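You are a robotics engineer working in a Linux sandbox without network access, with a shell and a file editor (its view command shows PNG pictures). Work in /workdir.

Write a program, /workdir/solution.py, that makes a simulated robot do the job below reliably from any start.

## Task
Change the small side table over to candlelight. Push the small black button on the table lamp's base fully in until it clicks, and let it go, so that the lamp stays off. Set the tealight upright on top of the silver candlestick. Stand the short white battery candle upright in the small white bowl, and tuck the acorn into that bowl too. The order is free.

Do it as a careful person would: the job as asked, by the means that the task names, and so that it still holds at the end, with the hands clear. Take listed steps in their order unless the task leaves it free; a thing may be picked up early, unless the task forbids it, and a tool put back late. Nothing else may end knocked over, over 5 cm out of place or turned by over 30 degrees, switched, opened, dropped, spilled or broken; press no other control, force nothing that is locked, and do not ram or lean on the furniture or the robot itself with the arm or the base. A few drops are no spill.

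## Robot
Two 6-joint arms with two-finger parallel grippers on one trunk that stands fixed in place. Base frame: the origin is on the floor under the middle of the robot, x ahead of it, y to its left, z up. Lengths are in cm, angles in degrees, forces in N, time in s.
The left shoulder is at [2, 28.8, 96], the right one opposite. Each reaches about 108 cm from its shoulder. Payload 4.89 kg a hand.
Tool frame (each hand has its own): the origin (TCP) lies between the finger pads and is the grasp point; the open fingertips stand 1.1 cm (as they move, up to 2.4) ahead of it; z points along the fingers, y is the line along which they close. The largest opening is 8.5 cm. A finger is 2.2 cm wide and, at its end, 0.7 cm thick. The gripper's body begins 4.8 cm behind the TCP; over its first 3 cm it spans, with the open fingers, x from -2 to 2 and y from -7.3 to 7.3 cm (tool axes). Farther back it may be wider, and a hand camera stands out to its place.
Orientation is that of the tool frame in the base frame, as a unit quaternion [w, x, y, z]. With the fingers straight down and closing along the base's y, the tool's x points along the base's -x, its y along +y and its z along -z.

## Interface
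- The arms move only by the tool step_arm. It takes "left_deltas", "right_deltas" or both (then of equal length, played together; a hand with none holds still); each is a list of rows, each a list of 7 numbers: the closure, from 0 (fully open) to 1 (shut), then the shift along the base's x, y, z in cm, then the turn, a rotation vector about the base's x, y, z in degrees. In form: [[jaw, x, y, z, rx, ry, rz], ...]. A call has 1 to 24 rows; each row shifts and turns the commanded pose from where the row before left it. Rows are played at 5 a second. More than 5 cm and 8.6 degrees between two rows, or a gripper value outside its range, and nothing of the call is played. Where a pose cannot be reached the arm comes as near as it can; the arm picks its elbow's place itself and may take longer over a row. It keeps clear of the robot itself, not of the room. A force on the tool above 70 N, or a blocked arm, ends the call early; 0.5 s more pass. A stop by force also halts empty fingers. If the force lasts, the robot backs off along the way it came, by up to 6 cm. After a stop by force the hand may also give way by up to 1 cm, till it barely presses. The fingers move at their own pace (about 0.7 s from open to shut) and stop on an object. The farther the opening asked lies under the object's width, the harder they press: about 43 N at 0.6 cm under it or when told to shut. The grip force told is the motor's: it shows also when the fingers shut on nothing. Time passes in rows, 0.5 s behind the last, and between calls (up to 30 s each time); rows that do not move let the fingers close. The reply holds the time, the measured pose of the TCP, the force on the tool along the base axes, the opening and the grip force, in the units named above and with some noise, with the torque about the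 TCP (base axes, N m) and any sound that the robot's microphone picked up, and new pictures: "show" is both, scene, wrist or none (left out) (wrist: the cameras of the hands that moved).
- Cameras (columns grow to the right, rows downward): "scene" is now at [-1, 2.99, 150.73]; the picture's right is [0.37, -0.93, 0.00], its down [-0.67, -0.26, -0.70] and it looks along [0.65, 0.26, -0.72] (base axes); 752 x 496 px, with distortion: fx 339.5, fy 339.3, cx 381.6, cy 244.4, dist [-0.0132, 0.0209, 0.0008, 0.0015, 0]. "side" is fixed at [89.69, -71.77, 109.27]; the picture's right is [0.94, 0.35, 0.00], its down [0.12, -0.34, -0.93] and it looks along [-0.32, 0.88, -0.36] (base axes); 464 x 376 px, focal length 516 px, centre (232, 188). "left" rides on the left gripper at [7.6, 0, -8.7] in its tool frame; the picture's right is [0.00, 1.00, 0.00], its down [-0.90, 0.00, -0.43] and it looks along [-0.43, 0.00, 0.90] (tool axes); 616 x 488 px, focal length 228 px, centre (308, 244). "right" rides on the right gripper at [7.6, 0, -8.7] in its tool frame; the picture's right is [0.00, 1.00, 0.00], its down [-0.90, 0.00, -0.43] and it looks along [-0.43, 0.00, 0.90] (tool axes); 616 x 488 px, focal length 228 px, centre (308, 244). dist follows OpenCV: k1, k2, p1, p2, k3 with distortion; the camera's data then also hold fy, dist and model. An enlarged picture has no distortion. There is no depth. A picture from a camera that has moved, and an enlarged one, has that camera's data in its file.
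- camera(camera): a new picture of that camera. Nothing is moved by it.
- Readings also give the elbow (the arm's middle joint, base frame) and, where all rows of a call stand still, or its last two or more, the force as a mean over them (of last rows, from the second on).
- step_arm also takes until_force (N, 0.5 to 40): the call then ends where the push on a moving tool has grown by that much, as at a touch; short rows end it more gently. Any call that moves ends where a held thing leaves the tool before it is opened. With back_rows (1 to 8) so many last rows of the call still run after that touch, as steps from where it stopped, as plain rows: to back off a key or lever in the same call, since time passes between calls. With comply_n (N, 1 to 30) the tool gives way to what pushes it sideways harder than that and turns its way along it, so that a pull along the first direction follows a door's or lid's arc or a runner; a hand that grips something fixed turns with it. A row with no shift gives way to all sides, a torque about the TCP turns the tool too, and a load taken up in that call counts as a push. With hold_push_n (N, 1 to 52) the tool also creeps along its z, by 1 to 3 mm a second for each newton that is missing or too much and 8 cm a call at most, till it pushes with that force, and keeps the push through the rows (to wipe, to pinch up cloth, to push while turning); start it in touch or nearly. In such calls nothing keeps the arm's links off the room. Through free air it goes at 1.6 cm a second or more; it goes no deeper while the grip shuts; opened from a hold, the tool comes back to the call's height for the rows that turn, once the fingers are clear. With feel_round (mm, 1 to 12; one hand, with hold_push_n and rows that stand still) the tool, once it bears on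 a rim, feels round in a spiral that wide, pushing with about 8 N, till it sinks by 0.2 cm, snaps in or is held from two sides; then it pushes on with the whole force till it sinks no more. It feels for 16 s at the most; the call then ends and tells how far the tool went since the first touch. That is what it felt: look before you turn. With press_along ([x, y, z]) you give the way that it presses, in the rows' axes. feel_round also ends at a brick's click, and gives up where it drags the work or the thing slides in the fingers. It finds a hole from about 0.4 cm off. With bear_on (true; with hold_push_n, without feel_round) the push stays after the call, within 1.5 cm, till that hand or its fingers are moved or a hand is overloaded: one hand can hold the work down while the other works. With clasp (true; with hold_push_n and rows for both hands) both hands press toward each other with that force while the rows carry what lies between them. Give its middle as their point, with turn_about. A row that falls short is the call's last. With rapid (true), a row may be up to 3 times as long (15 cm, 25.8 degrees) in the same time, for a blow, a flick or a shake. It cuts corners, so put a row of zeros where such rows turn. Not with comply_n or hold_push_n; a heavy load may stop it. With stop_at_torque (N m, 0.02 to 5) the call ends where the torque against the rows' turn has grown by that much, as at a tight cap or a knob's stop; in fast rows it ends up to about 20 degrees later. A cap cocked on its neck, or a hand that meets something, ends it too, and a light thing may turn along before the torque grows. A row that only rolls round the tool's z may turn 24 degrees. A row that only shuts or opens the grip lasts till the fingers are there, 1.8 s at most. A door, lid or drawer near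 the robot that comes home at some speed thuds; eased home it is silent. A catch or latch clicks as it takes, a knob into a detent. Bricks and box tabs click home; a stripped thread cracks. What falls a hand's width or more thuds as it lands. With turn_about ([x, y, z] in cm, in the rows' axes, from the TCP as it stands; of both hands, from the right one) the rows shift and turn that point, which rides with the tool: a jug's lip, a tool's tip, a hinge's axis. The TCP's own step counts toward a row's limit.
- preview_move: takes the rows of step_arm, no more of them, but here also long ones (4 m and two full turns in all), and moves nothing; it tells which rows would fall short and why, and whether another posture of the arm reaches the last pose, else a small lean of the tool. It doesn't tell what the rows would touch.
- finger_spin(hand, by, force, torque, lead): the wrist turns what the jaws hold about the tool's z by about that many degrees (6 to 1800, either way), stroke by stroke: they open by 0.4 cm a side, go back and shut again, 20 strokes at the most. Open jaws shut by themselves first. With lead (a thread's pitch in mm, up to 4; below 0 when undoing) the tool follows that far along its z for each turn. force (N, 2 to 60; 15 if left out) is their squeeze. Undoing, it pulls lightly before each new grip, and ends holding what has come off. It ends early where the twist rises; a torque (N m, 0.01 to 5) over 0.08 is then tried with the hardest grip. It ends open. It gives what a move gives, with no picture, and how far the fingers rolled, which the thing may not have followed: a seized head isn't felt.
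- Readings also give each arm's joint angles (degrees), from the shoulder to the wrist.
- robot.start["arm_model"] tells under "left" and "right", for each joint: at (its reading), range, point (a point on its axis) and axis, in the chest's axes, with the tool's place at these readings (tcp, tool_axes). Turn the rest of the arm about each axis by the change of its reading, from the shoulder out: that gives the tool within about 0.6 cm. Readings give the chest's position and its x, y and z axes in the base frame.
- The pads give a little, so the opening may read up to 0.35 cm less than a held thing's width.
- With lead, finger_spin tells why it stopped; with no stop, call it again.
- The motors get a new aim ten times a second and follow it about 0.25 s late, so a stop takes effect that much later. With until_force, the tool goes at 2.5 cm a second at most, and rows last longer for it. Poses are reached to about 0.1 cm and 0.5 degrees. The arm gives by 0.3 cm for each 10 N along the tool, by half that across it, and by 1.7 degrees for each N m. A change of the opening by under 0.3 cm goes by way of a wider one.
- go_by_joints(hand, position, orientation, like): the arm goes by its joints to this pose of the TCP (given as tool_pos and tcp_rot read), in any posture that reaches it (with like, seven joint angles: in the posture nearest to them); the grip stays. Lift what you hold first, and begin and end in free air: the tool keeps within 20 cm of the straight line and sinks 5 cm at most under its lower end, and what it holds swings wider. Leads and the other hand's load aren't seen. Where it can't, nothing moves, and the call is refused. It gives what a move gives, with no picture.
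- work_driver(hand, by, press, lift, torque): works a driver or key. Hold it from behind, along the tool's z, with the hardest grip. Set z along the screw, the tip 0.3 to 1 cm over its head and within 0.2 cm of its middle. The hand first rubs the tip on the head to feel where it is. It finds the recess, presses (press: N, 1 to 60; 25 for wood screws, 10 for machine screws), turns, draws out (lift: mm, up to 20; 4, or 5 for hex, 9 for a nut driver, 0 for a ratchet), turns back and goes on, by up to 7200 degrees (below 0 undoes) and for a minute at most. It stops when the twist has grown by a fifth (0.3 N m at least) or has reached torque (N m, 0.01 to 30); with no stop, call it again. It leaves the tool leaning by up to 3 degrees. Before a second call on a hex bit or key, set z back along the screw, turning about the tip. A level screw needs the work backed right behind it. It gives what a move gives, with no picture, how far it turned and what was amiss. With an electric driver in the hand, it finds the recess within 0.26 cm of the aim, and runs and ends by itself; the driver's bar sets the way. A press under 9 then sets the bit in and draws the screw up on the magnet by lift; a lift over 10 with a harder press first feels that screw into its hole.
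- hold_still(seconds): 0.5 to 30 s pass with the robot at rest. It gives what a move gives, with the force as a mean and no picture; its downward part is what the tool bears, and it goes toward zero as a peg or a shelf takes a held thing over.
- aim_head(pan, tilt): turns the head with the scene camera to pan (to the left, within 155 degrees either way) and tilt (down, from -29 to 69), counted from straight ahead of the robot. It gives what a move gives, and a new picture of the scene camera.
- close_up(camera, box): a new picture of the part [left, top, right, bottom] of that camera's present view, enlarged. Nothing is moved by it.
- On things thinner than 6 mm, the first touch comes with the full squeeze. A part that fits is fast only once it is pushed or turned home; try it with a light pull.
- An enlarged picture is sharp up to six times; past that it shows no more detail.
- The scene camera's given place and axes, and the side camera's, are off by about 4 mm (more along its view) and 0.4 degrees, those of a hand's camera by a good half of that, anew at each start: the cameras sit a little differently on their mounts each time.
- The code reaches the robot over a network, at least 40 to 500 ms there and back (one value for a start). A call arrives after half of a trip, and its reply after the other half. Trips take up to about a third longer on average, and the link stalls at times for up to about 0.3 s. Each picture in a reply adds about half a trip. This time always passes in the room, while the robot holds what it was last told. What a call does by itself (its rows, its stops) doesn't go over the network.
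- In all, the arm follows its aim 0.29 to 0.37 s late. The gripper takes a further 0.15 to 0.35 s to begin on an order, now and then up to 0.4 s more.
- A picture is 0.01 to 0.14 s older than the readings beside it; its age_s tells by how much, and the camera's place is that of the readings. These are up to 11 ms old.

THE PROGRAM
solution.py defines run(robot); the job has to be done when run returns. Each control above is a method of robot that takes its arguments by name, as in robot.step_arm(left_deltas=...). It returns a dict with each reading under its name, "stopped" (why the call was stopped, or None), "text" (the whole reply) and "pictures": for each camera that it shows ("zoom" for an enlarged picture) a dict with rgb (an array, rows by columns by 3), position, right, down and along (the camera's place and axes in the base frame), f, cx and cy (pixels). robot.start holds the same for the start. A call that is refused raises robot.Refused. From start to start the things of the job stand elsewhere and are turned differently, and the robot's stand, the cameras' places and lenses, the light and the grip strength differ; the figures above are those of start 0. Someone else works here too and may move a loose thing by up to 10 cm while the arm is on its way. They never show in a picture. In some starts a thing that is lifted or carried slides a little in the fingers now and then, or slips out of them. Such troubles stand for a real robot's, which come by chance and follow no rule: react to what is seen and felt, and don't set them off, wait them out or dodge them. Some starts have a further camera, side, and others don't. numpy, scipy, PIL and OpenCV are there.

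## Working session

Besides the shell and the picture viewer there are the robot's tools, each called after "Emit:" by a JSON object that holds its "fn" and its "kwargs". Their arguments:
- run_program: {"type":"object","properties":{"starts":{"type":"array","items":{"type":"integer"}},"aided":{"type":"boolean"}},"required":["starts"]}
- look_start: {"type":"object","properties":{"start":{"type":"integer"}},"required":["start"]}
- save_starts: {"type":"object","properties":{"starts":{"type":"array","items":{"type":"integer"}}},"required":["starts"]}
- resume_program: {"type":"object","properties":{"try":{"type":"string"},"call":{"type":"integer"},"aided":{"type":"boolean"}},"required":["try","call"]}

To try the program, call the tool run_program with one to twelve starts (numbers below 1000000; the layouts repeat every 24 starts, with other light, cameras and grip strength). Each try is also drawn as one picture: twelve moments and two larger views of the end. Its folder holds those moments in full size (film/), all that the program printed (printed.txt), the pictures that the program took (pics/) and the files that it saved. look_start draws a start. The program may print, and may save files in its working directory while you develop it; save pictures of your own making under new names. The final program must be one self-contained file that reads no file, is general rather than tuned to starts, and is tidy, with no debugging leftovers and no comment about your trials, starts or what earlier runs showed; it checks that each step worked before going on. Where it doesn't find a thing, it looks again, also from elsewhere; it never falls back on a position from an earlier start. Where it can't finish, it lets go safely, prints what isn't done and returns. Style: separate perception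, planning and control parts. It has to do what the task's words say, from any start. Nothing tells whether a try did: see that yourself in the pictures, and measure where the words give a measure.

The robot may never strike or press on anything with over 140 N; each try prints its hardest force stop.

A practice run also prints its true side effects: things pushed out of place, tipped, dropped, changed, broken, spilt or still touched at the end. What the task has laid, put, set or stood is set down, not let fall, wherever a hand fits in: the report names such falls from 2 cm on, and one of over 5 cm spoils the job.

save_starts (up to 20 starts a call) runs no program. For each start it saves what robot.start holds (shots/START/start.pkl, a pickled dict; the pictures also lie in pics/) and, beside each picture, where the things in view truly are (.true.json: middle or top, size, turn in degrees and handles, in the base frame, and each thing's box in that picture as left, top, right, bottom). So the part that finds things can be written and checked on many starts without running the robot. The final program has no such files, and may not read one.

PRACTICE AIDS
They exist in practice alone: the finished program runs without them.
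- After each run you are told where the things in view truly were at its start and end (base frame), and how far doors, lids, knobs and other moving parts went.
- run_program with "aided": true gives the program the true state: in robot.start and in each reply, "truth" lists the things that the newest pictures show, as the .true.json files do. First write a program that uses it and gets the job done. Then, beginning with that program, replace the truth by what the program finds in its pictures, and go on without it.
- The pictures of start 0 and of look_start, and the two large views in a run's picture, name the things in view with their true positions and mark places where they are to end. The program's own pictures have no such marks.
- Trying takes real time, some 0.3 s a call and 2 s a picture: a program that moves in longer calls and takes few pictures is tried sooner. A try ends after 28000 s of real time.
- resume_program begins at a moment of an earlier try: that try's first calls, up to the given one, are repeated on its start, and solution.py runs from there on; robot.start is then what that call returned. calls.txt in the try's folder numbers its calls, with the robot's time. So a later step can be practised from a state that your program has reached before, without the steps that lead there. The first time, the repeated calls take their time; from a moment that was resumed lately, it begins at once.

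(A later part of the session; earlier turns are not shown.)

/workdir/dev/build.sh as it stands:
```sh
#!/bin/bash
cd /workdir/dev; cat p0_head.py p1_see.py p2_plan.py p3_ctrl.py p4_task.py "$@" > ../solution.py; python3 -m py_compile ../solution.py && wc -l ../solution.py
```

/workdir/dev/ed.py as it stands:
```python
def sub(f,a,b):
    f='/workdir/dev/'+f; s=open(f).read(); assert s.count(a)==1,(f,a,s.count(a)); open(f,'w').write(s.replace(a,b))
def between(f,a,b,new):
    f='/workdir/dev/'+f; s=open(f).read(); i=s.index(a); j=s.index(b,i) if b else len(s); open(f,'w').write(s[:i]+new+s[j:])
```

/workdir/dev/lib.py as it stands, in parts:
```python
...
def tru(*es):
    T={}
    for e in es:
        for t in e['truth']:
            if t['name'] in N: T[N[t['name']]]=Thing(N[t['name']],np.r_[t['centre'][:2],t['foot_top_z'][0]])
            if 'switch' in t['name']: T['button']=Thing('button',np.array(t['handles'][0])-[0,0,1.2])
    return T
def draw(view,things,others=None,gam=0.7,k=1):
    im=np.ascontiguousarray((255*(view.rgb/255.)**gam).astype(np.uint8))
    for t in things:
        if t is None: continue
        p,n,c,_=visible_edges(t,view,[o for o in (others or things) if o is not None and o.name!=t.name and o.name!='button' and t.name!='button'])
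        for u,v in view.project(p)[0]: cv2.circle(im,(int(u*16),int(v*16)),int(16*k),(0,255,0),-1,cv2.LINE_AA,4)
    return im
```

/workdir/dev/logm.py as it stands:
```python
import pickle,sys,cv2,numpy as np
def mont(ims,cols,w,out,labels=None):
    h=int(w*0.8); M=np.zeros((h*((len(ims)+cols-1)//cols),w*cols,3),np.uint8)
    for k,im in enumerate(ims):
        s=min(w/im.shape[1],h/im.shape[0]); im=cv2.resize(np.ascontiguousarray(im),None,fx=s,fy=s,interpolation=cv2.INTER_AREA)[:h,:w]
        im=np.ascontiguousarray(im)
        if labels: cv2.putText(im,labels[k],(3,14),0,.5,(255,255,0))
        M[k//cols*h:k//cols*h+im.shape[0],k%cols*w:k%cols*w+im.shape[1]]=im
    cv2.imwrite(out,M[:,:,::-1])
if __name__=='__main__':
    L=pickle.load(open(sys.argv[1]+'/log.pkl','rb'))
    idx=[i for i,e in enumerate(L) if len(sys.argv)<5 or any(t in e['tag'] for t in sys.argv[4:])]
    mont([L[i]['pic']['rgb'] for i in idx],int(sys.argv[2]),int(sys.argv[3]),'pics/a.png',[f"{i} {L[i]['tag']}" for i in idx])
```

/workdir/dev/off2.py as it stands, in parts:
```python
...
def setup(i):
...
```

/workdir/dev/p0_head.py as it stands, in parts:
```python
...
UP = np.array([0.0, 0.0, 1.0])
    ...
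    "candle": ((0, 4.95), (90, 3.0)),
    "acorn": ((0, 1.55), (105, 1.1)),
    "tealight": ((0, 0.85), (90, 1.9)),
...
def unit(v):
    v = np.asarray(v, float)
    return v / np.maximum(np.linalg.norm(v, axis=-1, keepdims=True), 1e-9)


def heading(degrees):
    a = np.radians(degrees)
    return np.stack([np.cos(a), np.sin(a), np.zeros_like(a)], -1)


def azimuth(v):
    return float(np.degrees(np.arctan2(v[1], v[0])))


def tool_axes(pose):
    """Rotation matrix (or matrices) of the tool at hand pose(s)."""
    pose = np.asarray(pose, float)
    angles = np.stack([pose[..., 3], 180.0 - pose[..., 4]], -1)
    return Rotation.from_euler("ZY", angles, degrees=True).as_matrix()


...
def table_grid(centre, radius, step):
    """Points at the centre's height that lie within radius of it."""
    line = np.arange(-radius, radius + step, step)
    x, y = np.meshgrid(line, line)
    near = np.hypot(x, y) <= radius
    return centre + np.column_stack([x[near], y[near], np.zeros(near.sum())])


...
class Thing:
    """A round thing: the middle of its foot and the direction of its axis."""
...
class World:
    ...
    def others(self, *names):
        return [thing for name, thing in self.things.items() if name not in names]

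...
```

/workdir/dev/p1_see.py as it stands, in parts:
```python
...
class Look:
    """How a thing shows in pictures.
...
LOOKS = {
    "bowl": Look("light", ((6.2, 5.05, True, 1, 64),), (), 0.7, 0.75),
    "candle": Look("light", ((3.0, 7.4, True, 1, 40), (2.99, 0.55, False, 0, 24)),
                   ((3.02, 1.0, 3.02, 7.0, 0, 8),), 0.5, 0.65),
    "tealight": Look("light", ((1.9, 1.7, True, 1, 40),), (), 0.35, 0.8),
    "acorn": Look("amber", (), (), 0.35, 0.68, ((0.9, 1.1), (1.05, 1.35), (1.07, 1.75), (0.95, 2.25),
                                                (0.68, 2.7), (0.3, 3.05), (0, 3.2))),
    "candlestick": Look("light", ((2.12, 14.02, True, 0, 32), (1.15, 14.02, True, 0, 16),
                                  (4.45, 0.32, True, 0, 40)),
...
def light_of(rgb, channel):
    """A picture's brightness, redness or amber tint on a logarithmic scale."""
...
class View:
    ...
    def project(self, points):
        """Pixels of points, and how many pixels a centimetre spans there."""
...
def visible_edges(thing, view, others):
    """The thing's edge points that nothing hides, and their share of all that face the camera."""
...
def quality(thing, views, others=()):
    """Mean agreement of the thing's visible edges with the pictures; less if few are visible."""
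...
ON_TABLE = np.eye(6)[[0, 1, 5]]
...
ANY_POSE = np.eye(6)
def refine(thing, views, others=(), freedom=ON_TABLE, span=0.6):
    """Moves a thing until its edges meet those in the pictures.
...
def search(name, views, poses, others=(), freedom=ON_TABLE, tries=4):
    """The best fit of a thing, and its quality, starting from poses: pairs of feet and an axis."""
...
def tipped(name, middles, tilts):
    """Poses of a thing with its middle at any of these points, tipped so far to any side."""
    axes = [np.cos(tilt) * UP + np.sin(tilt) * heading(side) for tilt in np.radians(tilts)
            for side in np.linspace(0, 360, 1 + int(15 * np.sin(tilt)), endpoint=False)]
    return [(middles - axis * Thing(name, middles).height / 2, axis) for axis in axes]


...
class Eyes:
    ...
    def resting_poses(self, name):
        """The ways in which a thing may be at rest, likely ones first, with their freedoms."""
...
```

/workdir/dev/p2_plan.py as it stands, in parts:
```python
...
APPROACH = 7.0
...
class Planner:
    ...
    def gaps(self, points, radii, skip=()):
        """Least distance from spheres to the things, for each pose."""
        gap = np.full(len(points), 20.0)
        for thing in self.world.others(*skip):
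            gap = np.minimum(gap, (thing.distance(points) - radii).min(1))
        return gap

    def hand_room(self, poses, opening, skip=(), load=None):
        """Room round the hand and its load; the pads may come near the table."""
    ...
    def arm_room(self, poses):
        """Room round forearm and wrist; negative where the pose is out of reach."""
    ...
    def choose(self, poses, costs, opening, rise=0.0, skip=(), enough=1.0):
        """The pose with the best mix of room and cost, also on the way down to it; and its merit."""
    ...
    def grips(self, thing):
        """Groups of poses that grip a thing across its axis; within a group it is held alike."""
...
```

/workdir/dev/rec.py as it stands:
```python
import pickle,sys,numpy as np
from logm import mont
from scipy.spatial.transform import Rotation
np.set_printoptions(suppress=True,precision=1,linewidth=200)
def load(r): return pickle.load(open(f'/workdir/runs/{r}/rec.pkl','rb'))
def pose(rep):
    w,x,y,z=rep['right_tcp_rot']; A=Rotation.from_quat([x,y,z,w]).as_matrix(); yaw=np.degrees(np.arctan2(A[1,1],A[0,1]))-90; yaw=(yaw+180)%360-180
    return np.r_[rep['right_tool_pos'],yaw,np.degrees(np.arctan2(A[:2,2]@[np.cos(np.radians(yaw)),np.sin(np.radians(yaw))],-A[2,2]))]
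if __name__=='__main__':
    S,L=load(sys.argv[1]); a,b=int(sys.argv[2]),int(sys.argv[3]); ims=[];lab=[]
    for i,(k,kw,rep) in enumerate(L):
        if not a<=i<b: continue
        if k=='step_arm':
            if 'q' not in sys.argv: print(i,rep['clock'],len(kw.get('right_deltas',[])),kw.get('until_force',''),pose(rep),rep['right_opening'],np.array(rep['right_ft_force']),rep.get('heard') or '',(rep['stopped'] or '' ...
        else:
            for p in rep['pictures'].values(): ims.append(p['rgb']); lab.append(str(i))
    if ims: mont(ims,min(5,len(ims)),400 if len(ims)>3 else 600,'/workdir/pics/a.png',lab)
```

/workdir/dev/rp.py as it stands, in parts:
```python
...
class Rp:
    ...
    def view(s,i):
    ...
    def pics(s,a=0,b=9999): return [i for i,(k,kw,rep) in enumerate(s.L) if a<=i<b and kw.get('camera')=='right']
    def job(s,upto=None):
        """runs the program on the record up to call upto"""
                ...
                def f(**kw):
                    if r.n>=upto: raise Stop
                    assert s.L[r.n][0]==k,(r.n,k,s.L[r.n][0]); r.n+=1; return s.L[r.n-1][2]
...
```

Emit:
{"fn": "run_program", "kwargs": {"starts": [4,7,11,14], "aided": true}}

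```text
start 4: the program ran to its end; ended at 656 s after 232 calls; force stops 0; side effects: none; picture: runs/017_start4/film.png
truly, at the start (base frame, cm): table lamp switch middle [76.9, 19.4, 64.3], slid to -0.0 (shut 0.0, open 0.3); tealight middle [75.5, -1.6, 61.8], turned -142.0 degrees; candlestick middle [64.0, 10.5, 68.0], turned 0.0 degrees; short battery candle middle [84.0, -5.0, 65.9], turned 0.0 degrees; acorn bowl top [65.0, -2.0, 61.4], turned 0.0 degrees; acorn middle [82.0, 3.0, 62.5], turned 0.0 degrees; small bowl middle [65.0, -2.0, 63.5], turned 0.0 degrees; table lamp middle [74.1, 24.0, 94.3], turned 0.0 degrees
truly, at the end (base frame, cm): table lamp switch middle [76.9, 19.4, 64.3], slid to -0.0 (shut 0.0, open 0.3); tealight middle [64.0, 10.5, 75.8], turned 164.0 degrees; candlestick middle [64.0, 10.5, 68.0], turned 0.0 degrees; short battery candle middle [64.4, -1.5, 66.3], turned 28.0 degrees; acorn middle [67.8, -4.6, 64.7], turned -157.0 degrees; small bowl middle [65.0, -2.0, 63.5], turned 0.0 degrees; table lamp middle [74.1, 24.0, 94.3], turned 0.0 degrees
truly, parts that move: table lamp switch slides from 0 (shut) to 3 (open) mm: -0 at the start, -0 to 2.8 on the way, -0 at the end
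survey {'candle': ([84.0, -5.0, 66.0], 0), 'tealight': ([75.6, -1.7, 61.9], 0), 'acorn': ([82.0, 3.0, 62.6], 0)}
DROP candle 22 40 from [79.1  7.1 62.3]
Trouble with the candle: dropped
survey {'tealight': ([75.5, -1.7, 61.9], 0), 'acorn': ([82.1, 2.9, 62.6], 0), 'candle': ([84.1, -5.3, 66.0], 0)}
DROP acorn 11 22 from [77.8 -5.2 63.6]
Trouble with the acorn: dropped
survey {'tealight': ([75.5, -1.6, 61.9], 0), 'candle': ([64.6, -1.8, 66.3], 0)}
DROP tealight 15 20 from [68.  8. 77.]
Trouble with the tealight: dropped
survey {'candle': ([64.6, -1.8, 66.3], 1), 'tealight': ([83.2, 0.2, 61.9], 0), 'acorn': ([75.7, -6.1, 62.1], 105)}
survey {'candle': ([64.6, -1.8, 66.3], 1), 'acorn': ([75.6, -6.1, 62.1], 105), 'tealight': ([64.0, 10.5, 75.9], 0)}
Trouble with the acorn: the acorn did not come to rest
survey {'candle': ([64.4, -1.6, 66.3], 0), 'tealight': ([64.0, 10.5, 75.9], 0), 'acorn': ([79.3, 0.9, 62.4], 90)}
survey {'candle': ([64.4, -1.5, 66.3], 1), 'tealight': ([64.1, 10.5, 75.9], 0), 'acorn': ([67.6, -4.6, 64.8], 87)}
The job is done.

start 7: the program ran to its end; ended at 829 s after 204 calls; force stops 0; side effects: led short tipped; led short was dropped, not set down; short battery candle was let fall 3 cm into its place; picture: runs/017_start7/film.png
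truly, at the start (base frame, cm): table lamp switch middle [76.9, 19.4, 64.3], slid to -0.0 (shut 0.0, open 0.3); tealight middle [75.6, -4.0, 61.8], turned 72.0 degrees; candlestick middle [64.0, 10.5, 68.0], turned 0.0 degrees; short battery candle middle [84.0, -5.0, 65.9], turned 0.0 degrees; acorn bowl top [65.0, -2.0, 61.4], turned 0.0 degrees; acorn middle [82.0, 3.0, 62.5], turned 0.0 degrees; small bowl middle [65.0, -2.0, 63.5], turned 0.0 degrees; table lamp middle [74.1, 24.0, 94.3], turned 0.0 degrees
truly, at the end (base frame, cm): table lamp switch middle [76.9, 19.4, 64.3], slid to -0.0 (shut 0.0, open 0.3); tealight middle [63.9, 10.5, 75.8], turned -32.0 degrees; candlestick middle [64.0, 10.5, 68.0], turned 0.0 degrees; short battery candle middle [64.5, -2.1, 65.1], turned -62.0 degrees; acorn bowl top [64.9, -2.0, 61.4], turned -1.0 degrees; acorn middle [82.0, 3.0, 62.5], turned 0.0 degrees; small bowl middle [64.9, -2.0, 63.5], turned -1.0 degrees; table lamp middle [74.1, 24.0, 94.3], turned 0.0 degrees
truly, parts that move: table lamp switch slides from 0 (shut) to 3 (open) mm: -0 at the start, -0 to 2.8 on the way, -0 at the end; slide switch under the short battery candle slides from 0 (shut) to 5 (open) mm: 5 at the start, 5 to 5 on the way, 5 at the end
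.6, -4.0, 61.9], 0), 'acorn': ([82.0, 3.0, 62.6], 0), 'candle': ([66.1, -1.0, 65.6], 80)}
Trouble with the candle: there is no way to grip the candle
survey {'tealight': ([75.6, -4.1, 61.9], 0), 'acorn': ([82.0, 3.0, 62.6], 0), 'candle': ([66.1, -1.0, 65.7], 79)}
Trouble with the candle: there is no way to grip the candle
survey {'tealight': ([75.6, -4.1, 61.9], 0), 'acorn': ([81.9, 3.0, 62.6], 0), 'candle': ([66.1, -1.0, 65.6], 80)}
Trouble with the candle: there is no way to grip the candle
survey {'tealight': ([75.6, -4.0, 61.9], 0), 'acorn': ([81.9, 3.0, 62.6], 0), 'candle': ([66.1, -1.0, 65.6], 80)}
Trouble with the candle: there is no way to grip the candle
survey {'tealight': ([75.6, -4.1, 61.9], 0), 'acorn': ([82.0, 3.1, 62.6], 0), 'candle': ([66.1, -1.0, 65.6], 80)}
Trouble with the candle: there is no way to grip the candle
survey {'tealight': ([75.6, -4.0, 61.9], 0), 'acorn': ([81.9, 3.0, 62.6], 0), 'candle': ([66.1, -1.0, 65.7], 80)}
DROP tealight 11 24 from [73.   4.7 64.9]
Trouble with the tealight: dropped
survey {'acorn': ([82.0, 3.0, 62.6], 0), 'candle': ([66.1, -1.0, 65.6], 80), 'tealight': ([72.9, 4.7, 61.9], 0)}
survey {'acorn': ([81.9, 3.0, 62.6], 0), 'candle': ([66.1, -1.0, 65.6], 80), 'tealight': ([63.8, 10.5, 75.9], 0)}
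Trouble with the candle: there is no way to grip the candle
survey {'acorn': ([81.9, 3.0, 62.6], 0), 'candle': ([66.1, -1.0, 65.6], 80), 'tealight': ([63.8, 10.5, 75.9], 0)}
Trouble with the candle: there is no way to grip the candle
survey {'acorn': ([82.0, 3.0, 62.6], 0), 'candle': ([66.1, -1.0, 65.6], 80), 'tealight': ([63.8, 10.5, 75.9], 0)}
Trouble with the candle: there is no way to grip the candle
survey {'acorn': ([82.0, 3.1, 62.6], 0), 'candle': ([66.1, -0.9, 65.6], 80), 'tealight': ([63.8, 10.5, 75.9], 0)}
Trouble with the candle: there is no way to grip the candle
survey {'acorn': ([82.0, 3.0, 62.6], 0), 'candle': ([66.1, -1.0, 65.6], 80), 'tealight': ([63.8, 10.5, 75.9], 0)}
Trouble with the candle: there is no way to grip the candle
survey {'acorn': ([81.9, 3.0, 62.6], 0), 'candle': ([66.1, -1.0, 65.6], 80), 'tealight': ([63.8, 10.5, 75.9], 0)}
Trouble with the candle: there is no way to grip the candle
survey {'acorn': ([82.0, 3.1, 62.6], 0), 'candle': ([66.1, -1.0, 65.6], 80), 'tealight': ([63.8, 10.5, 75.9], 0)}
survey {'acorn': ([82.0, 3.0, 62.6], 0), 'candle': ([66.1, -1.0, 65.6], 80), 'tealight': ([63.8, 10.5, 75.9], 0)}
Not done: the candle does not stand in the bowl; the acorn is not in the bowl

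start 11: the program ran to its end; ended at 408 s after 158 calls; force stops 0; side effects: none; picture: runs/017_start11/film.png
truly, at the start (base frame, cm): table lamp switch middle [71.9, 19.4, 64.3], slid to -0.0 (shut 0.0, open 0.3); tealight middle [71.7, -4.4, 61.8], turned 99.0 degrees; candlestick middle [59.0, 10.5, 68.0], turned 0.0 degrees; short battery candle middle [79.0, -5.0, 65.9], turned 0.0 degrees; acorn bowl top [60.0, -2.0, 61.4], turned 0.0 degrees; acorn middle [77.0, 3.0, 62.5], turned 0.0 degrees; small bowl middle [60.0, -2.0, 63.5], turned 0.0 degrees; table lamp middle [69.1, 24.0, 94.3], turned 0.0 degrees
truly, at the end (base frame, cm): table lamp switch middle [71.9, 19.4, 64.3], slid to -0.0 (shut 0.0, open 0.3); tealight middle [58.9, 10.5, 75.8], turned 61.0 degrees; candlestick middle [59.0, 10.5, 68.0], turned 0.0 degrees; short battery candle middle [59.2, -1.5, 66.3], turned -68.0 degrees; acorn bowl top [59.8, -1.9, 61.4], turned 0.0 degrees; acorn middle [63.3, -3.7, 63.4], turned -149.0 degrees; small bowl middle [59.8, -1.9, 63.5], turned 0.0 degrees; table lamp middle [69.1, 24.0, 94.3], turned 0.0 degrees
truly, parts that move: table lamp switch slides from 0 (shut) to 3 (open) mm: -0 at the start, -0 to 2.8 on the way, -0 at the end
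survey {'candle': ([78.9, -4.9, 65.9], 0), 'tealight': ([71.6, -4.3, 61.8], 0), 'acorn': ([76.9, 3.1, 62.5], 0)}
DROP candle 17 26 from [66.7  2.9 67.8]
Trouble with the candle: dropped
survey {'tealight': ([71.6, -4.3, 61.8], 0), 'acorn': ([76.9, 3.1, 62.5], 0), 'candle': ([70.2, 9.0, 65.9], 0)}
DROP acorn 14 19 from [66.7 -2.1 67.9]
Trouble with the acorn: dropped
survey {'tealight': ([71.7, -4.3, 61.8], 0), 'candle': ([59.5, -1.6, 66.2], 1), 'acorn': ([73.8, 10.3, 62.1], 105)}
DROP tealight 19 24 from [63.5  9.7 77. ]
Trouble with the tealight: dropped
survey {'candle': ([59.2, -1.4, 66.2], 1), 'acorn': ([63.1, -3.4, 63.4], 64), 'tealight': ([72.3, 8.2, 61.8], 0)}
survey {'candle': ([59.2, -1.4, 66.2], 1), 'acorn': ([62.9, -3.5, 63.7], 72), 'tealight': ([58.9, 10.6, 75.8], 0)}
The job is done.

start 14: the program ran to its end; ended at 910 s after 255 calls; force stops 0; side effects: acorn was dropped, not set down; acorn was let fall 7 cm into its place; picture: runs/017_start14/film.png
truly, at the start (base frame, cm): table lamp switch middle [76.9, 19.4, 64.3], slid to -0.0 (shut 0.0, open 0.3); tealight middle [76.0, -2.0, 61.8], turned -22.0 degrees; candlestick middle [64.0, 10.5, 68.0], turned 0.0 degrees; short battery candle middle [84.0, -5.0, 65.9], turned 0.0 degrees; acorn bowl top [65.0, -2.0, 61.4], turned 0.0 degrees; acorn middle [82.0, 3.0, 62.5], turned 0.0 degrees; small bowl middle [65.0, -2.0, 63.5], turned 0.0 degrees; table lamp middle [74.1, 24.0, 94.3], turned 0.0 degrees
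truly, at the end (base frame, cm): table lamp switch middle [76.9, 19.4, 64.3], slid to -0.0 (shut 0.0, open 0.3); tealight middle [64.5, 10.6, 75.8], turned -128.0 degrees; candlestick middle [64.0, 10.5, 68.0], turned 0.0 degrees; short battery candle middle [64.6, -2.0, 66.3], turned 31.0 degrees; acorn bowl top [65.0, -2.0, 61.4], turned 0.0 degrees; acorn middle [68.1, 6.3, 62.5], turned 48.0 degrees; small bowl middle [65.0, -2.0, 63.5], turned 0.0 degrees; table lamp middle [74.1, 24.0, 94.3], turned 0.0 degrees
truly, parts that move: table lamp switch slides from 0 (shut) to 3 (open) mm: -0 at the start, -0 to 2.8 on the way, -0 at the end
P candle 18 39 from [82.1  8.2 62.3]
Trouble with the candle: dropped
survey {'tealight': ([76.0, -2.1, 62.0], 0), 'acorn': ([81.9, 2.9, 62.7], 0), 'candle': ([84.2, -5.5, 65.8], 0)}
DROP acorn 13 19 from [71.9 -0.7 68.2]
Trouble with the acorn: dropped
survey {'tealight': ([76.0, -2.1, 62.0], 0), 'candle': ([64.6, -2.0, 66.3], 2), 'acorn': ([68.2, 6.2, 62.7], 0)}
Trouble with the acorn: there is no way to grip the acorn
survey {'tealight': ([75.9, -2.1, 62.0], 0), 'candle': ([64.6, -2.0, 66.3], 2), 'acorn': ([68.1, 6.2, 62.7], 0)}
Trouble with the acorn: there is no way to grip the acorn
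survey {'tealight': ([75.9, -2.1, 62.0], 0), 'candle': ([64.6, -2.0, 66.3], 2), 'acorn': ([68.1, 6.2, 62.7], 0)}
Trouble with the acorn: there is no way to grip the acorn
survey {'tealight': ([76.0, -2.1, 62.0], 0), 'candle': ([64.6, -2.0, 66.3], 2), 'acorn': ([68.2, 6.3, 62.7], 0)}
Trouble with the acorn: there is no way to grip the acorn
survey {'tealight': ([75.9, -2.1, 62.0], 0), 'candle': ([64.6, -2.0, 66.3], 2), 'acorn': ([68.1, 6.1, 62.7], 0)}
Trouble with the acorn: there is no way to grip the acorn
survey {'tealight': ([75.9, -2.1, 62.0], 0), 'candle': ([64.6, -2.0, 66.3], 2), 'acorn': ([68.2, 6.2, 62.7], 0)}
DROP tealight 10 22 from [73.5  5.2 64.7]
Trouble with the tealight: dropped
survey {'candle': ([64.6, -2.0, 66.2], 2), 'acorn': ([68.2, 6.1, 62.7], 0), 'tealight': ([73.0, 5.5, 62.0], 0)}
survey {'candle': ([64.6, -2.0, 66.3], 1), 'acorn': ([68.1, 6.3, 62.7], 0), 'tealight': ([64.4, 10.3, 76.0], 0)}
Trouble with the acorn: there is no way to grip the acorn
survey {'candle': ([64.6, -2.0, 66.3], 2), 'acorn': ([68.1, 6.3, 62.7], 0), 'tealight': ([64.4, 10.4, 76.0], 0)}
Trouble with the acorn: there is no way to grip the acorn
survey {'candle': ([64.6, -2.0, 66.3], 2), 'acorn': ([68.0, 6.2, 62.7], 0), 'tealight': ([64.4, 10.3, 76.0], 0)}
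Trouble with the acorn: there is no way to grip the acorn
survey {'candle': ([64.6, -2.0, 66.3], 2), 'acorn': ([68.1, 6.3, 62.7], 0), 'tealight': ([64.4, 10.3, 76.0], 0)}
Trouble with the acorn: there is no way to grip the acorn
survey {'candle': ([64.6, -2.0, 66.3], 2), 'acorn': ([68.1, 6.2, 62.7], 0), 'tealight': ([64.4, 10.4, 76.0], 0)}
Trouble with the acorn: there is no way to grip the acorn
survey {'candle': ([64.6, -2.0, 66.3], 2), 'tealight': ([64.4, 10.4, 76.0], 0)}
survey {'candle': ([64.6, -1.9, 66.2], 1), 'tealight': ([64.4, 10.4, 76.0], 0), 'acorn': ([67.8, 6.5, 62.2], 105)}
Not done: the acorn is not in the bowl
```

```bash
cd /workdir/dev; grep -n "survey\|map_table\|lower\|pick_up" ../runs/017_start4/trace.txt | cut -c1-140; cat >> rp.py <<'E'
def trace(r,what): return [tuple(map(int,l.split()[0].split('-'))) for l in open(f'/workdir/runs/{r}/trace.txt') if ' '+what+' ' in l]
def world0(r):
    R=Rp(r); job=R.job(trace(r,'survey')[0][1]); return R,job
def truth_at(R,a,b):
    return tru(*[R.L[i][2] for i in range(a,b) if R.L[i][2].get('truth')])
E
cat > t2.py <<'E'
from rp import *
r='017_start4'; R,job=world0(r); a,b=trace(r,'survey')[2]; P=R.pics(a,b); print(P)
W=job.world; W.things['candle']=Thing('candle',np.array([64.6,-1.8,61.4])); W.things.pop('acorn'); ims=[]
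for PP in (P[:4],P[-4:]):
    V=[R.view(i) for i in PP]; o=W.others('acorn')
    for k,(poses,fr) in enumerate(job.eyes.resting_poses('acorn')):
        t0=time.time(); t,q=search('acorn',V,poses,o,fr); print(k,t.middle,round(t.tilt),round(azimuth(t.axis)),round(q,2),round(time.time()-t0,1))
    ims+=[draw(v,[t],o) for v in V]
print([t for t in R.L[P[0]][2]['truth'] if t['name']=='acorn'])
mont(ims,4,500,'/workdir/pics/a.png')
E
python3 t2.py
```

```text
2:11-11 map_table  -> [] cpu 4.3
3:3-11 survey [] -> None cpu 7.1
4:11-11 pick_up [] -> (array([84.02, -5.04, 67.05, 70.  , 20.  ]), True) cpu 1.4
10:24-27 lower [] -> True cpu 0.0
13:38-38 map_table  -> [] cpu 5.0
14:29-38 survey [] -> None cpu 6.6
15:38-38 pick_up [] -> (array([84.15, -5.32, 67.06, 70.  , 20.  ]), True) cpu 1.2
20:47-50 lower [] -> True cpu 0.0
24:53-53 pick_up [] -> (array([ 82.24,   2.7 ,  64.03, -50.  , -20.  ]), True) cpu 0.8
30:76-76 map_table  -> ['acorn'] cpu 24.6
31:84-84 map_table  -> ['acorn'] cpu 21.9
32:67-84 survey [] -> None cpu 49.9
33:84-84 pick_up [] -> (array([ 76.01,  -2.05,  63.88, 140.  ,  36.  ]), True) cpu 0.5
39:107-107 map_table  -> [] cpu 22.8
40:98-107 survey [] -> None cpu 24.8
41:107-107 pick_up [] -> (array([82.77, -0.24, 63.88, 50.  , 36.  ]), True) cpu 0.6
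46:118-122 lower [] -> True cpu 0.0
50:134-134 map_table  -> [] cpu 54.6
51:125-134 survey [] -> None cpu 56.8
52:134-134 pick_up [] -> (array([  75.56,   -6.15,   63.99, -146.48,   10.  ]), True) cpu 0.5
55:140-140 pick_up [] -> (array([ 75.64,  -6.46,  64.06,  26.51, -28.  ]), True) cpu 0.3
57:144-144 pick_up [] -> (array([  75.23,   -6.15,   63.99, -145.31,   10.  ]), True) cpu 0.4
62:155-158 lower [] -> False cpu 0.0
64:161-164 lower [] -> False cpu 0.0
66:167-169 lower [] -> False cpu 0.0
68:172-175 lower [] -> False cpu 0.0
71:179-182 lower [] -> True cpu 0.0
74:193-193 map_table  -> [] cpu 33.8
75:184-193 survey [] -> None cpu 37.2
76:193-193 pick_up [] -> (array([ 79.65,   0.54,  64.15, -41.79, -28.  ]), True) cpu 0.7
81:202-205 lower [] -> True cpu 0.0
85:220-220 map_table  -> [] cpu 59.5
86:210-220 survey [] -> None cpu 62.9
[69, 71, 73, 75, 77, 79, 81, 83]
0 [74.8 -6.4 62.6] 0 0 0.63 1.2
1 [69.1 -3.2 63.2] 89 27 0.03 8.3
2 [75.6 -6.  62.1] 105 -145 0.63 12.2
0 [74.8 -6.4 62.6] 0 0 0.6 1.2
1 [63.6  2.4 65.9] 72 54 0.37 7.6
2 [75.3 -6.3 62.1] 105 -153 0.58 13.9
[{'name': 'acorn', 'centre': [75.3, -6.2, 62.0], 'size': [2.4, 2.4, 3.1], 'yaw': -88.0, 'tilt': 101, 'foot_top_z': [60.2, 63.9]}]
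```

View /workdir/pics/a.png

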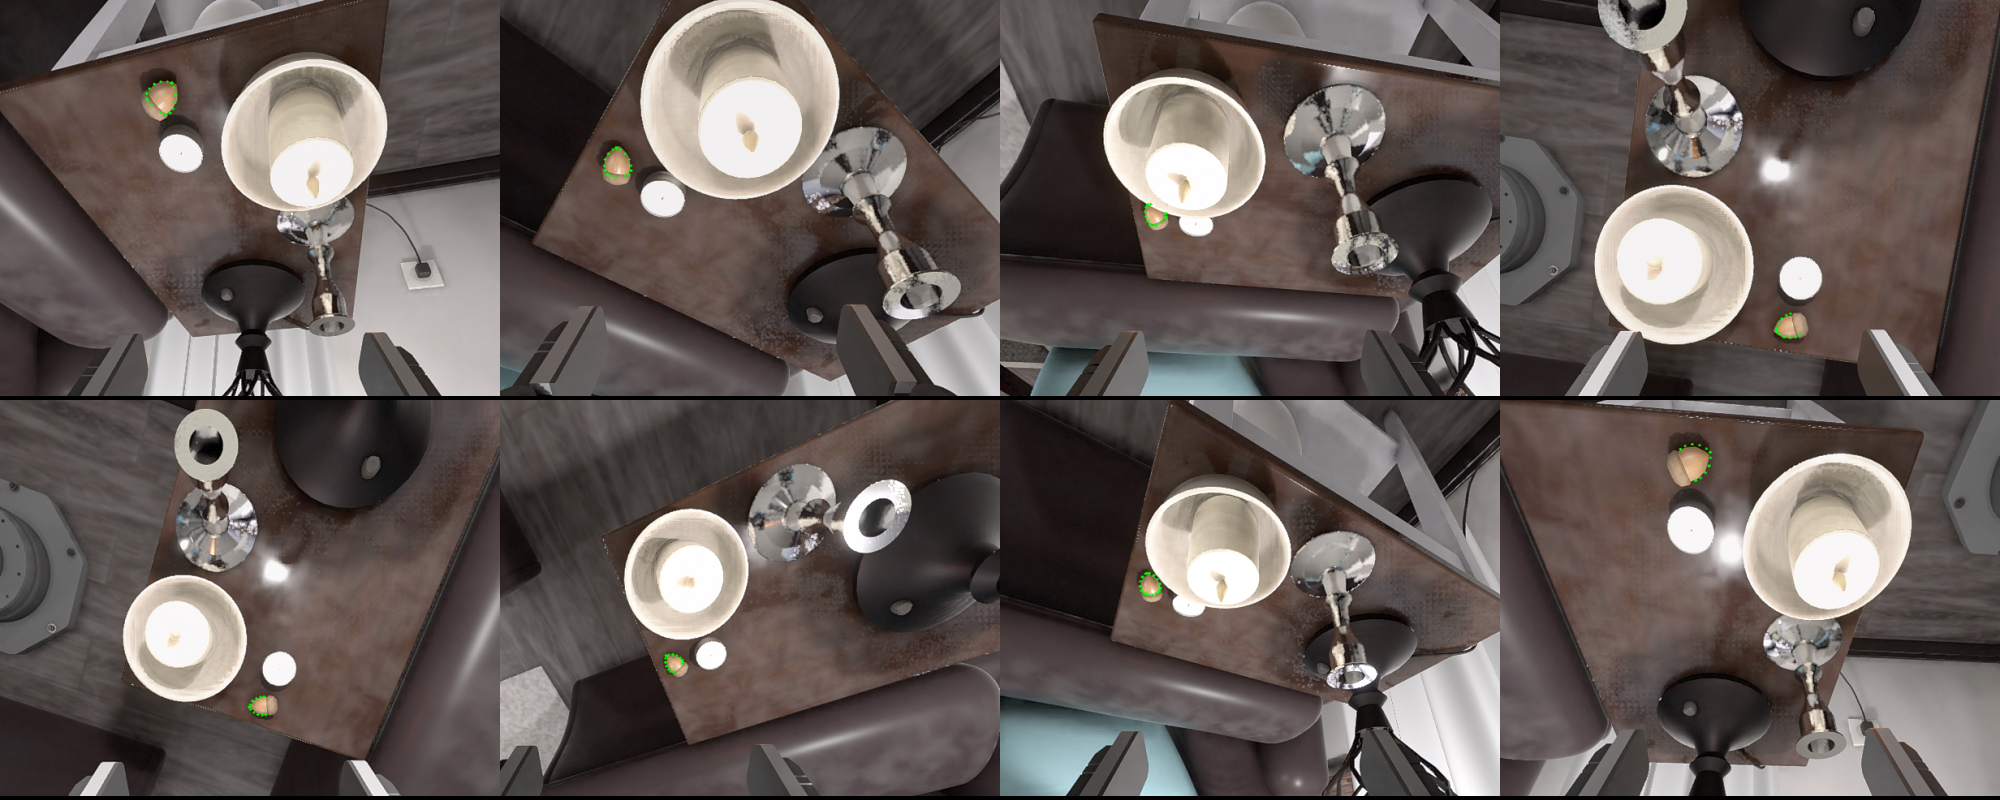

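```bash
cd /workdir/dev; python3 - <<'E'
from rp import *
R=Rp('017_start4')
for i in R.pics(66,152):
    print(i,[(t['centre'],t['yaw'],t.get('tilt')) for t in R.L[i][2]['truth'] if t['name']=='acorn'],end='; ')
print()
R=Rp('017_start14')
for i in R.pics(225,255):
    print(i,[(t['centre'],t['yaw'],t.get('tilt')) for t in R.L[i][2]['truth'] if t['name']=='acorn'],end='; ')
E
python3 rec.py 017_start4 150 160; grep "survey\|map_table" ../runs/017_start11/trace.txt
```

```text
69 [([75.3, -6.2, 62.0], -88.0, 101)]; 71 [([75.3, -6.2, 62.0], -88.0, 101)]; 73 [([75.3, -6.2, 62.0], -88.0, 101)]; 75 [([75.3, -6.2, 62.0], -88.0, 101)]; 77 [([75.3, -6.2, 62.0], -88.0, 101)]; 79 [([75.3, -6.2, 62.0], -88.0, 101)]; 81 [([75.3, -6.2, 62.0], -88.0, 101)]; 83 [([75.3, -6.2, 62.0], -88.0, 101)]; 86 [([75.3, -6.2, 62.0], -88.0, 101)]; 88 [([75.3, -6.2, 62.0], -88.0, 101)]; 100 [([75.3, -6.2, 62.0], -88.0, 101)]; 102 [([75.3, -6.2, 62.0], -88.0, 101)]; 104 [([75.3, -6.2, 62.0], -88.0, 101)]; 106 [([75.3, -6.2, 62.0], -88.0, 101)]; 110 [([75.3, -6.2, 62.0], -88.0, 101)]; 112 [([75.3, -6.2, 62.0], -88.0, 101)]; 117 [([75.3, -6.2, 62.0], -88.0, 101)]; 124 [([75.3, -6.2, 62.0], -88.0, 101)]; 127 [([75.3, -6.2, 62.0], -88.0, 101)]; 129 [([75.3, -6.2, 62.0], -88.0, 101)]; 131 [([75.3, -6.2, 62.0], -88.0, 101)]; 133 [([75.3, -6.2, 62.0], -88.0, 101)]; 136 [([75.3, -6.2, 62.0], -88.0, 101)]; 138 [([75.3, -6.2, 62.0], -88.0, 101)]; 143 [([75.3, -6.2, 62.0], -88.0, 101)]; 147 [([75.3, -6.2, 62.0], -88.0, 101)]; 149 [([75.3, -6.2, 62.0], -88.0, 101)]; 
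226 [([68.1, 6.3, 62.5], 48.0, 0)]; 228 [([68.1, 6.3, 62.5], 48.0, 0)]; 230 [([68.1, 6.3, 62.5], 48.0, 0)]; 232 [([68.1, 6.3, 62.5], 48.0, 0)]; 234 [([68.1, 6.3, 62.5], 48.0, 0)]; 236 [([68.1, 6.3, 62.5], 48.0, 0)]; 238 [([68.1, 6.3, 62.5], 48.0, 0)]; 240 [([68.1, 6.3, 62.5], 48.0, 0)]; 242 [([68.1, 6.3, 62.5], 48.0, 0)]; 247 [([68.1, 6.3, 62.5], 48.0, 0)]; 150 439.0 1  [  75.4   -6.5   64.  -145.3   10.1] 4.5 [-0.6  0.  -0.1]  
151 441.4 4  [  75.4   -6.5   64.  -145.3   10.1] 2.3 [-0.5 -0.4  1. ]  
152 447.3 24  [ 70.7  -3.8  71.3 -40.3  -9.4] 2.3 [ 0.1 -0.1 -0.5]  
153 449.1 4  [ 68.4  -5.1  73.1 -39.8  -8.7] 2.3 [ 0.1  0.3 -0.6]  
155 450.8 1  [ 68.5  -5.   73.1 -39.8  -9.1] 2.3 [ 0.1 -0.2  0.1]  
156 451.8 1  [ 68.4  -5.   73.1 -40.2  -9.1] 2.3 [0.  0.5 0.6]  
157 453.8 7 4 [ 68.4  -5.   71.  -40.3  -8.7] 2.3 [1.1 0.7 0.1]  stopped in row 4 (right hand): the force on the tool changed by as much as was asked; the 
158 455.0 1  [ 68.5  -5.1  71.1 -39.8  -9.3] 2.3 [-0.8 -0.6 -0.2]  
159 456.8 4  [ 68.3  -5.   73.  -39.7  -8.8] 2.3 [-0.5  0.6  0.7]  
11-11 map_table  -> [] cpu 4.3
3-11 survey [] -> None cpu 6.1
32-32 map_table  -> ['lamp'] cpu 6.4
40-40 map_table  -> ['lamp'] cpu 1.9
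23-40 survey [] -> None cpu 11.7
79-79 map_table  -> [] cpu 22.8
70-79 survey [] -> None cpu 24.5
121-121 map_table  -> [] cpu 27.6
110-121 survey [] -> None cpu 29.3
147-147 map_table  -> [] cpu 27.4
136-147 survey [] -> None cpu 29.1
```

```bash
cd /workdir/dev; cat > t2.py <<'E'
from rp import *
r='017_start4'; R,job=world0(r); a,b=trace(r,'survey')[2]; P=R.pics(a,b); print(R.mount,job.world.level)
W=job.world; W.things['candle']=Thing('candle',np.array([64.6,-1.8,61.4])); W.things.pop('acorn'); ims=[]
def crop(v,t):
    p,s=v.project(np.array([75.3,-6.2,62])); h=int(2.6*s); k=300/(2*h); p=p.astype(int); o=p-h
    am=np.dstack([np.clip(light_of(v.rgb,'amber')*200,0,255).astype(np.uint8)]*3)
    im=cv2.warpAffine(am,np.array([[k,0,-o[0]*k],[0,k,-o[1]*k]]),(300,300),flags=cv2.INTER_CUBIC)
    for u in (v.project(visible_edges(t,v,W.others())[0])[0]-o)*k: cv2.circle(im,tuple(map(int,u)),2,(0,255,0),-1)
    return im
for PP in (P[:4],P[-4:]):
    V=[R.view(i) for i in PP]; o=W.others('acorn'); best=[]
    for az in range(-210,-130,10):
        ax=np.cos(np.radians(101))*UP+np.sin(np.radians(101))*heading(float(az)); t=Thing('acorn',np.array([75.3,-6.2,62])-1.55*ax,ax)
        s=refine(t,V,o,ON_TABLE,.45); f=refine(s,V,o,ANY_POSE,.3); print(az,round(quality(t,V,o),2),s.middle,round(azimuth(s.axis)),round(quality(s,V,o),2),f.middle,round(f.tilt),round(quality(f,V,o),2))
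        if az==-180: T=t
    ims+=[crop(v,T) for v in V]
mont(ims,8,250,'/workdir/pics/a.png')
E
python3 t2.py
```

```text
[-0.  -0.1 -0.5  0.1 -0.1  0.3] 61.04770988569448
-210 0.28 [75.6 -6.4 62. ] 165 0.55 [75.4 -6.2 62.4] 101 0.76
-200 0.29 [75.5 -6.1 62. ] -163 0.59 [75.3 -6.3 62.5] 101 0.73
-190 0.29 [75.5 -6.1 62. ] -162 0.59 [75.3 -6.3 62.4] 100 0.73
-180 0.3 [75.5 -6.1 62. ] -162 0.59 [75.3 -6.3 62.5] 100 0.73
-170 0.37 [75.4 -6.2 62. ] -154 0.5 [75.3 -6.3 62.4] 101 0.73
-160 0.51 [75.4 -6.2 62. ] -154 0.49 [75.3 -6.3 62.5] 101 0.72
-150 0.51 [75.4 -6.1 62. ] -161 0.56 [75.3 -6.3 62.5] 101 0.73
-140 0.48 [75.4 -6.1 62. ] -154 0.5 [75.3 -6.3 62.5] 101 0.73
-210 0.29 [75.5 -6.5 62. ] 166 0.42 [75.4 -6.2 62.3] 125 0.61
-200 0.26 [75.6 -6.4 62. ] 169 0.42 [75.4 -6.3 62.4] 131 0.62
-190 0.25 [75.6 -6.4 62. ] 173 0.46 [75.3 -6.3 62.3] 131 0.59
-180 0.28 [75.5 -6.4 62. ] 180 0.4 [75.2 -6.4 62.4] 125 0.68
-170 0.34 [75.3 -6.1 62. ] -147 0.59 [75.3 -6.2 61.8] 94 0.58
-160 0.54 [75.3 -6.2 62. ] -147 0.58 [75.3 -6.2 61.8] 89 0.59
-150 0.58 [75.3 -6.2 62. ] -148 0.58 [75.3 -6.2 61.8] 92 0.58
-140 0.6 [75.3 -6.2 62. ] -147 0.58 [75.3 -6.2 61.8] 91 0.59
```

View /workdir/pics/a.png

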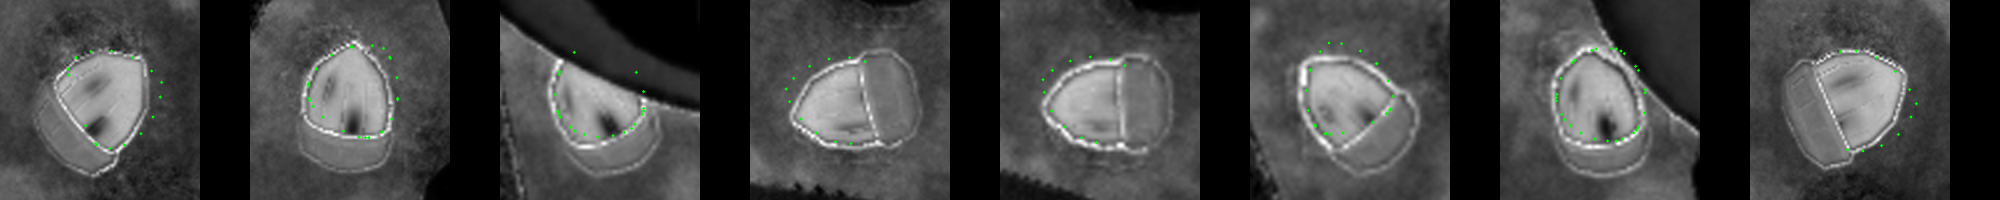

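```bash
cd /workdir/dev; cat > t5.py <<'E'
from t4 import *
from multiprocessing import Pool
import os
cases=[(tag,V,t,o) for tag,V,t,o in data if tag!='head'][::2]
def ly_(m,az): ax=np.cos(np.radians(101))*UP+np.sin(np.radians(101))*heading(float(az)); return Thing('acorn',np.array(m)-1.55*ax,ax)
cases+=[('lying',V,ly_([78.5,5.2,62.],-66),[]) for V in ly]
for r,k,m,n in (('017_start4',2,[75.3,-6.2,62.],[(69,76),(77,84),(136,137),(138,139)]),('017_start11',2,[73.8,10.3,62.],[(70,79)])):
    R_,job=world0(r); 
    for a,b in n:
        V=[R_.view(i) for i in R_.pics(a,b)]; o=job.world.others('acorn','candle','tealight')
        s,q=search('acorn',V,tipped('acorn',table_grid(np.array(m),.4,.35),[101]),o); cases.append(('lying',V,ly_(m,-156 if r[-1]=='4' else azimuth(s.axis)),o))
def score(x):
    LOOKS['acorn']=Look('amber',(),(),0.35,0.68,tuple(zip(x[:6],x[6:12]))+((0,x[12]),))
    out={}
    for tag,V,t,o in cases:
        s=refine(t,V,o,ON_TABLE,.3); out.setdefault(tag=='lying',[]).append((quality(s,V,o),np.linalg.norm(s.middle-t.middle)))
    u,l=np.array(out[False]),np.array(out[True])
    return u[:,0].mean()+l[:,0].mean()+.5*l[:,0].min()+.5*u[:,0].min()-.5*u[:,1].mean()-.5*l[:,1].mean(),u.mean(0).round(2),u.min(0)[0].round(2),l[:,0].round(2),l[:,1].mean().round(2)
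print(os.cpu_count())
x=np.array([.9,1.07,1.05,.88,.68,.4, 1.1,1.3,1.7,2.15,2.5,2.85, 3.1]); best=score(x); print(best)
rng=np.random.default_rng(0)
with Pool(4) as p:
    t0=time.time()
    while time.time()-t0<200:
        X=[x+rng.normal(0,.05,13)*(rng.random(13)<.4) for _ in range(8)]; S=p.map(score,X); k=int(np.argmax([s[0] for s in S]))
        if S[k][0]>best[0]: x,best=X[k],S[k]
print(np.round(x,2).tolist(),best)
E
OMP_NUM_THREADS=1 python3 t5.py
```

```text
2
(np.float64(2.0591600676197586), array([0.9, 0.1]), np.float64(0.79), array([0.8, 0.8, 0.8, 0.9, 0.5, 0.5, 0.6, 0.5, 0.7]), np.float64(0.13))
[1.01, 1.07, 1.12, 0.97, 0.87, 0.59, 0.96, 1.5, 1.64, 2.24, 2.47, 2.83, 3.15] (np.float64(2.3496512528332576), array([0.9, 0.1]), np.float64(0.84), array([0.9, 0.9, 0.9, 0.9, 0.8, 0.7, 0.8, 0.6, 0.9]), np.float64(0.09))
```

```bash
cd /workdir/dev; cat off2.py | head -30; python3 - <<'E'
from ed import *
between('p1_see.py','    "acorn": Look(','    "candlestick": Look(','''    "acorn": Look("amber", (), (), 0.35, 0.68,
                  ((1.0, 0.95), (1.12, 1.6), (0.97, 2.25), (0.87, 2.47), (0.59, 2.83), (0, 3.15))),
''')
sub('p0_head.py','(105, 1.1)','(101, 1.05)')
E
```

```text
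from lib import *
import json
def setup(i):
    s=pickle.load(open(f'/workdir/shots/{i}/start.pkl','rb')); T={}
    for f in glob.glob(f'/workdir/shots/{i}/pics/*.true.json'):
        J=json.load(open(f)); J=J if isinstance(J,list) else [x for x in J.values() if isinstance(x,list)][0]
        T.update(tru({'truth':J}))
    b=T.pop('button',None) or Thing('button',T['lamp'].foot+[2.8,-4.6,2.7])
    w=World(61.,T,b); w.mark_table()
    class A: pass
    a=A(); a.pose=np.r_[s['right_tool_pos'],0,0.]; a.joints=np.array(s['right_joint angles']); a.position=a.pose[:3]
    pl=Planner(ArmModel(s,'right'),w,a)
    def go(way):
        L=np.linalg.norm(np.diff(np.vstack([a.pose,*way])[:,:3],axis=0),axis=1).sum()
        for p in way:
            j,ok=pl.model.solve(p[None],a.joints,a.pose); a.joints[pl.model.used]=j[0]; a.pose=p; a.position=p[:3]
        return L
    return pl,w,a,go
def move(pl,w,a,go,n,op=8.5):
    t=time.time(); pose,final=pl.pick_up(w.things[n]); t1=time.time()-t
    go(pl.route(shifted(pose,7*UP),op)); go([pose])
    load=w.things.pop(n).seen_from(pose[:3],tool_axes(pose)); t=time.time()
    goal,m=pl.put_down(load,final); hov=GRIPS[n].hover if final else 2
    way=pl.carry(shifted(goal,hov*UP),GRIPS[n].width,load); L=go(way); go([goal])
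    w.things[n]=load.carried_to(goal[:3],tool_axes(goal)); go([shifted(goal,hov*UP)])
    return f'{n[:3]}{"" if final else " STAGE"} {pose[3]:.0f},{pose[4]:.0f}->{goal[3]:.0f},{goal[4]:.0f} m{m:.1f} n{len(way)} L{L:.0f} z{max(p[2] for p in way)-goal[2]:.1f} {t1:.1f}+{time.time()-t:.1f}s'
if __name__=='__main__':
  for i in range(24):
    pl,w,a,go=setup(i); s=str(i)
    if len(w.things)<6: print(i,'incomplete'); continue
```

```bash
cd /workdir/dev; cat > t6.py <<'E'
from off2 import *
import lib
from dataclasses import replace
pl,w,a,go=setup(4)
w.things['candle']=Thing('candle',np.array([64.6,-1.8,61.4])); w.things.pop('acorn')
rng=np.random.default_rng(0)
G=table_grid(np.array([73,8,61.]),18,1.5); G=G[(G[:,0]>59.5)&(G[:,0]<88)&(G[:,1]>-8)&(G[:,1]<20)]
G=G[pl.gaps(G[:,None]+np.array([1.0,2.])[:,None]*UP,0.)>1.2]
def can(t,op,leans,alongz=False):
    lib.LEANS=leans
    for poses in pl.grips(t):
        try:
            if not alongz: pl.choose(poses,0.,op,APPROACH); return True
            A=tool_axes(poses)[:,:,2]; room=np.min([pl.hand_room(poses-np.c_[A*d,np.zeros((len(A),2))],op) for d in (0,2.5,5,7)],0)
            if (room>.1).any() and (pl.arm_room(poses[room>.1])>.2).any(): return True
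        except Trouble: pass
    return False
L0=lib.LEANS; L1=L0+(52.,60.)
G=G[rng.permutation(len(G))[:90]]
for kind in ('up','ly'):
    T=[Thing('acorn',g) if kind=='up' else Thing('acorn',*[(g+1.05*UP-1.55*ax,ax) for ax in [unit(heading(rng.uniform(0,360))-.2*UP)]][0]) for g in G]
    r=np.array([[can(t,4.5,L0),can(t,3.3,L0),can(t,3.3,L1),can(t,3.3,L1) or can(t,3.3,L1,True)] for t in T]); print(kind,r.mean(0)); print(G[~r[:,2],:2].round().astype(int).tolist())
E
time python3 t6.py
```

```text
up [0.87 0.9  0.9  0.93]
[[67, 5], [66, 5], [68, 5], [70, -7], [61, 5], [82, 18], [67, 16], [80, 17], [72, 0]]
ly [0.32 0.32 0.32 0.59]
[[67, 5], [79, 0], [73, 5], [86, 14], [66, 5], [76, 11], [68, 5], [70, -7], [86, 16], [72, 12], [86, 5], [82, 6], [86, 6], [85, 12], [61, 5], [78, 8], [85, 18], [85, 14], [73, -6], [82, 8], [78, -6], [70, 11], [73, 8], [76, 10], [76, 6], [70, 8], [70, 14], [82, 14], [82, 12], [79, 12], [84, 11], [82, 17], [80, 16], [84, 10], [72, 14], [72, 8], [62, 18], [82, 18], [80, 6], [84, 5], [67, 16], [76, 8], [73, 14], [72, 10], [80, 10], [80, 17], [72, 11], [85, 17], [82, 10], [85, 11], [82, 11], [70, 10], [80, 5], [73, 10], [66, 18], [72, -7], [78, 12], [80, 14], [74, -6], [76, 2], [72, 0]]
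real	0m45.300s
user	0m45.298s
sys	0m0.127s
```

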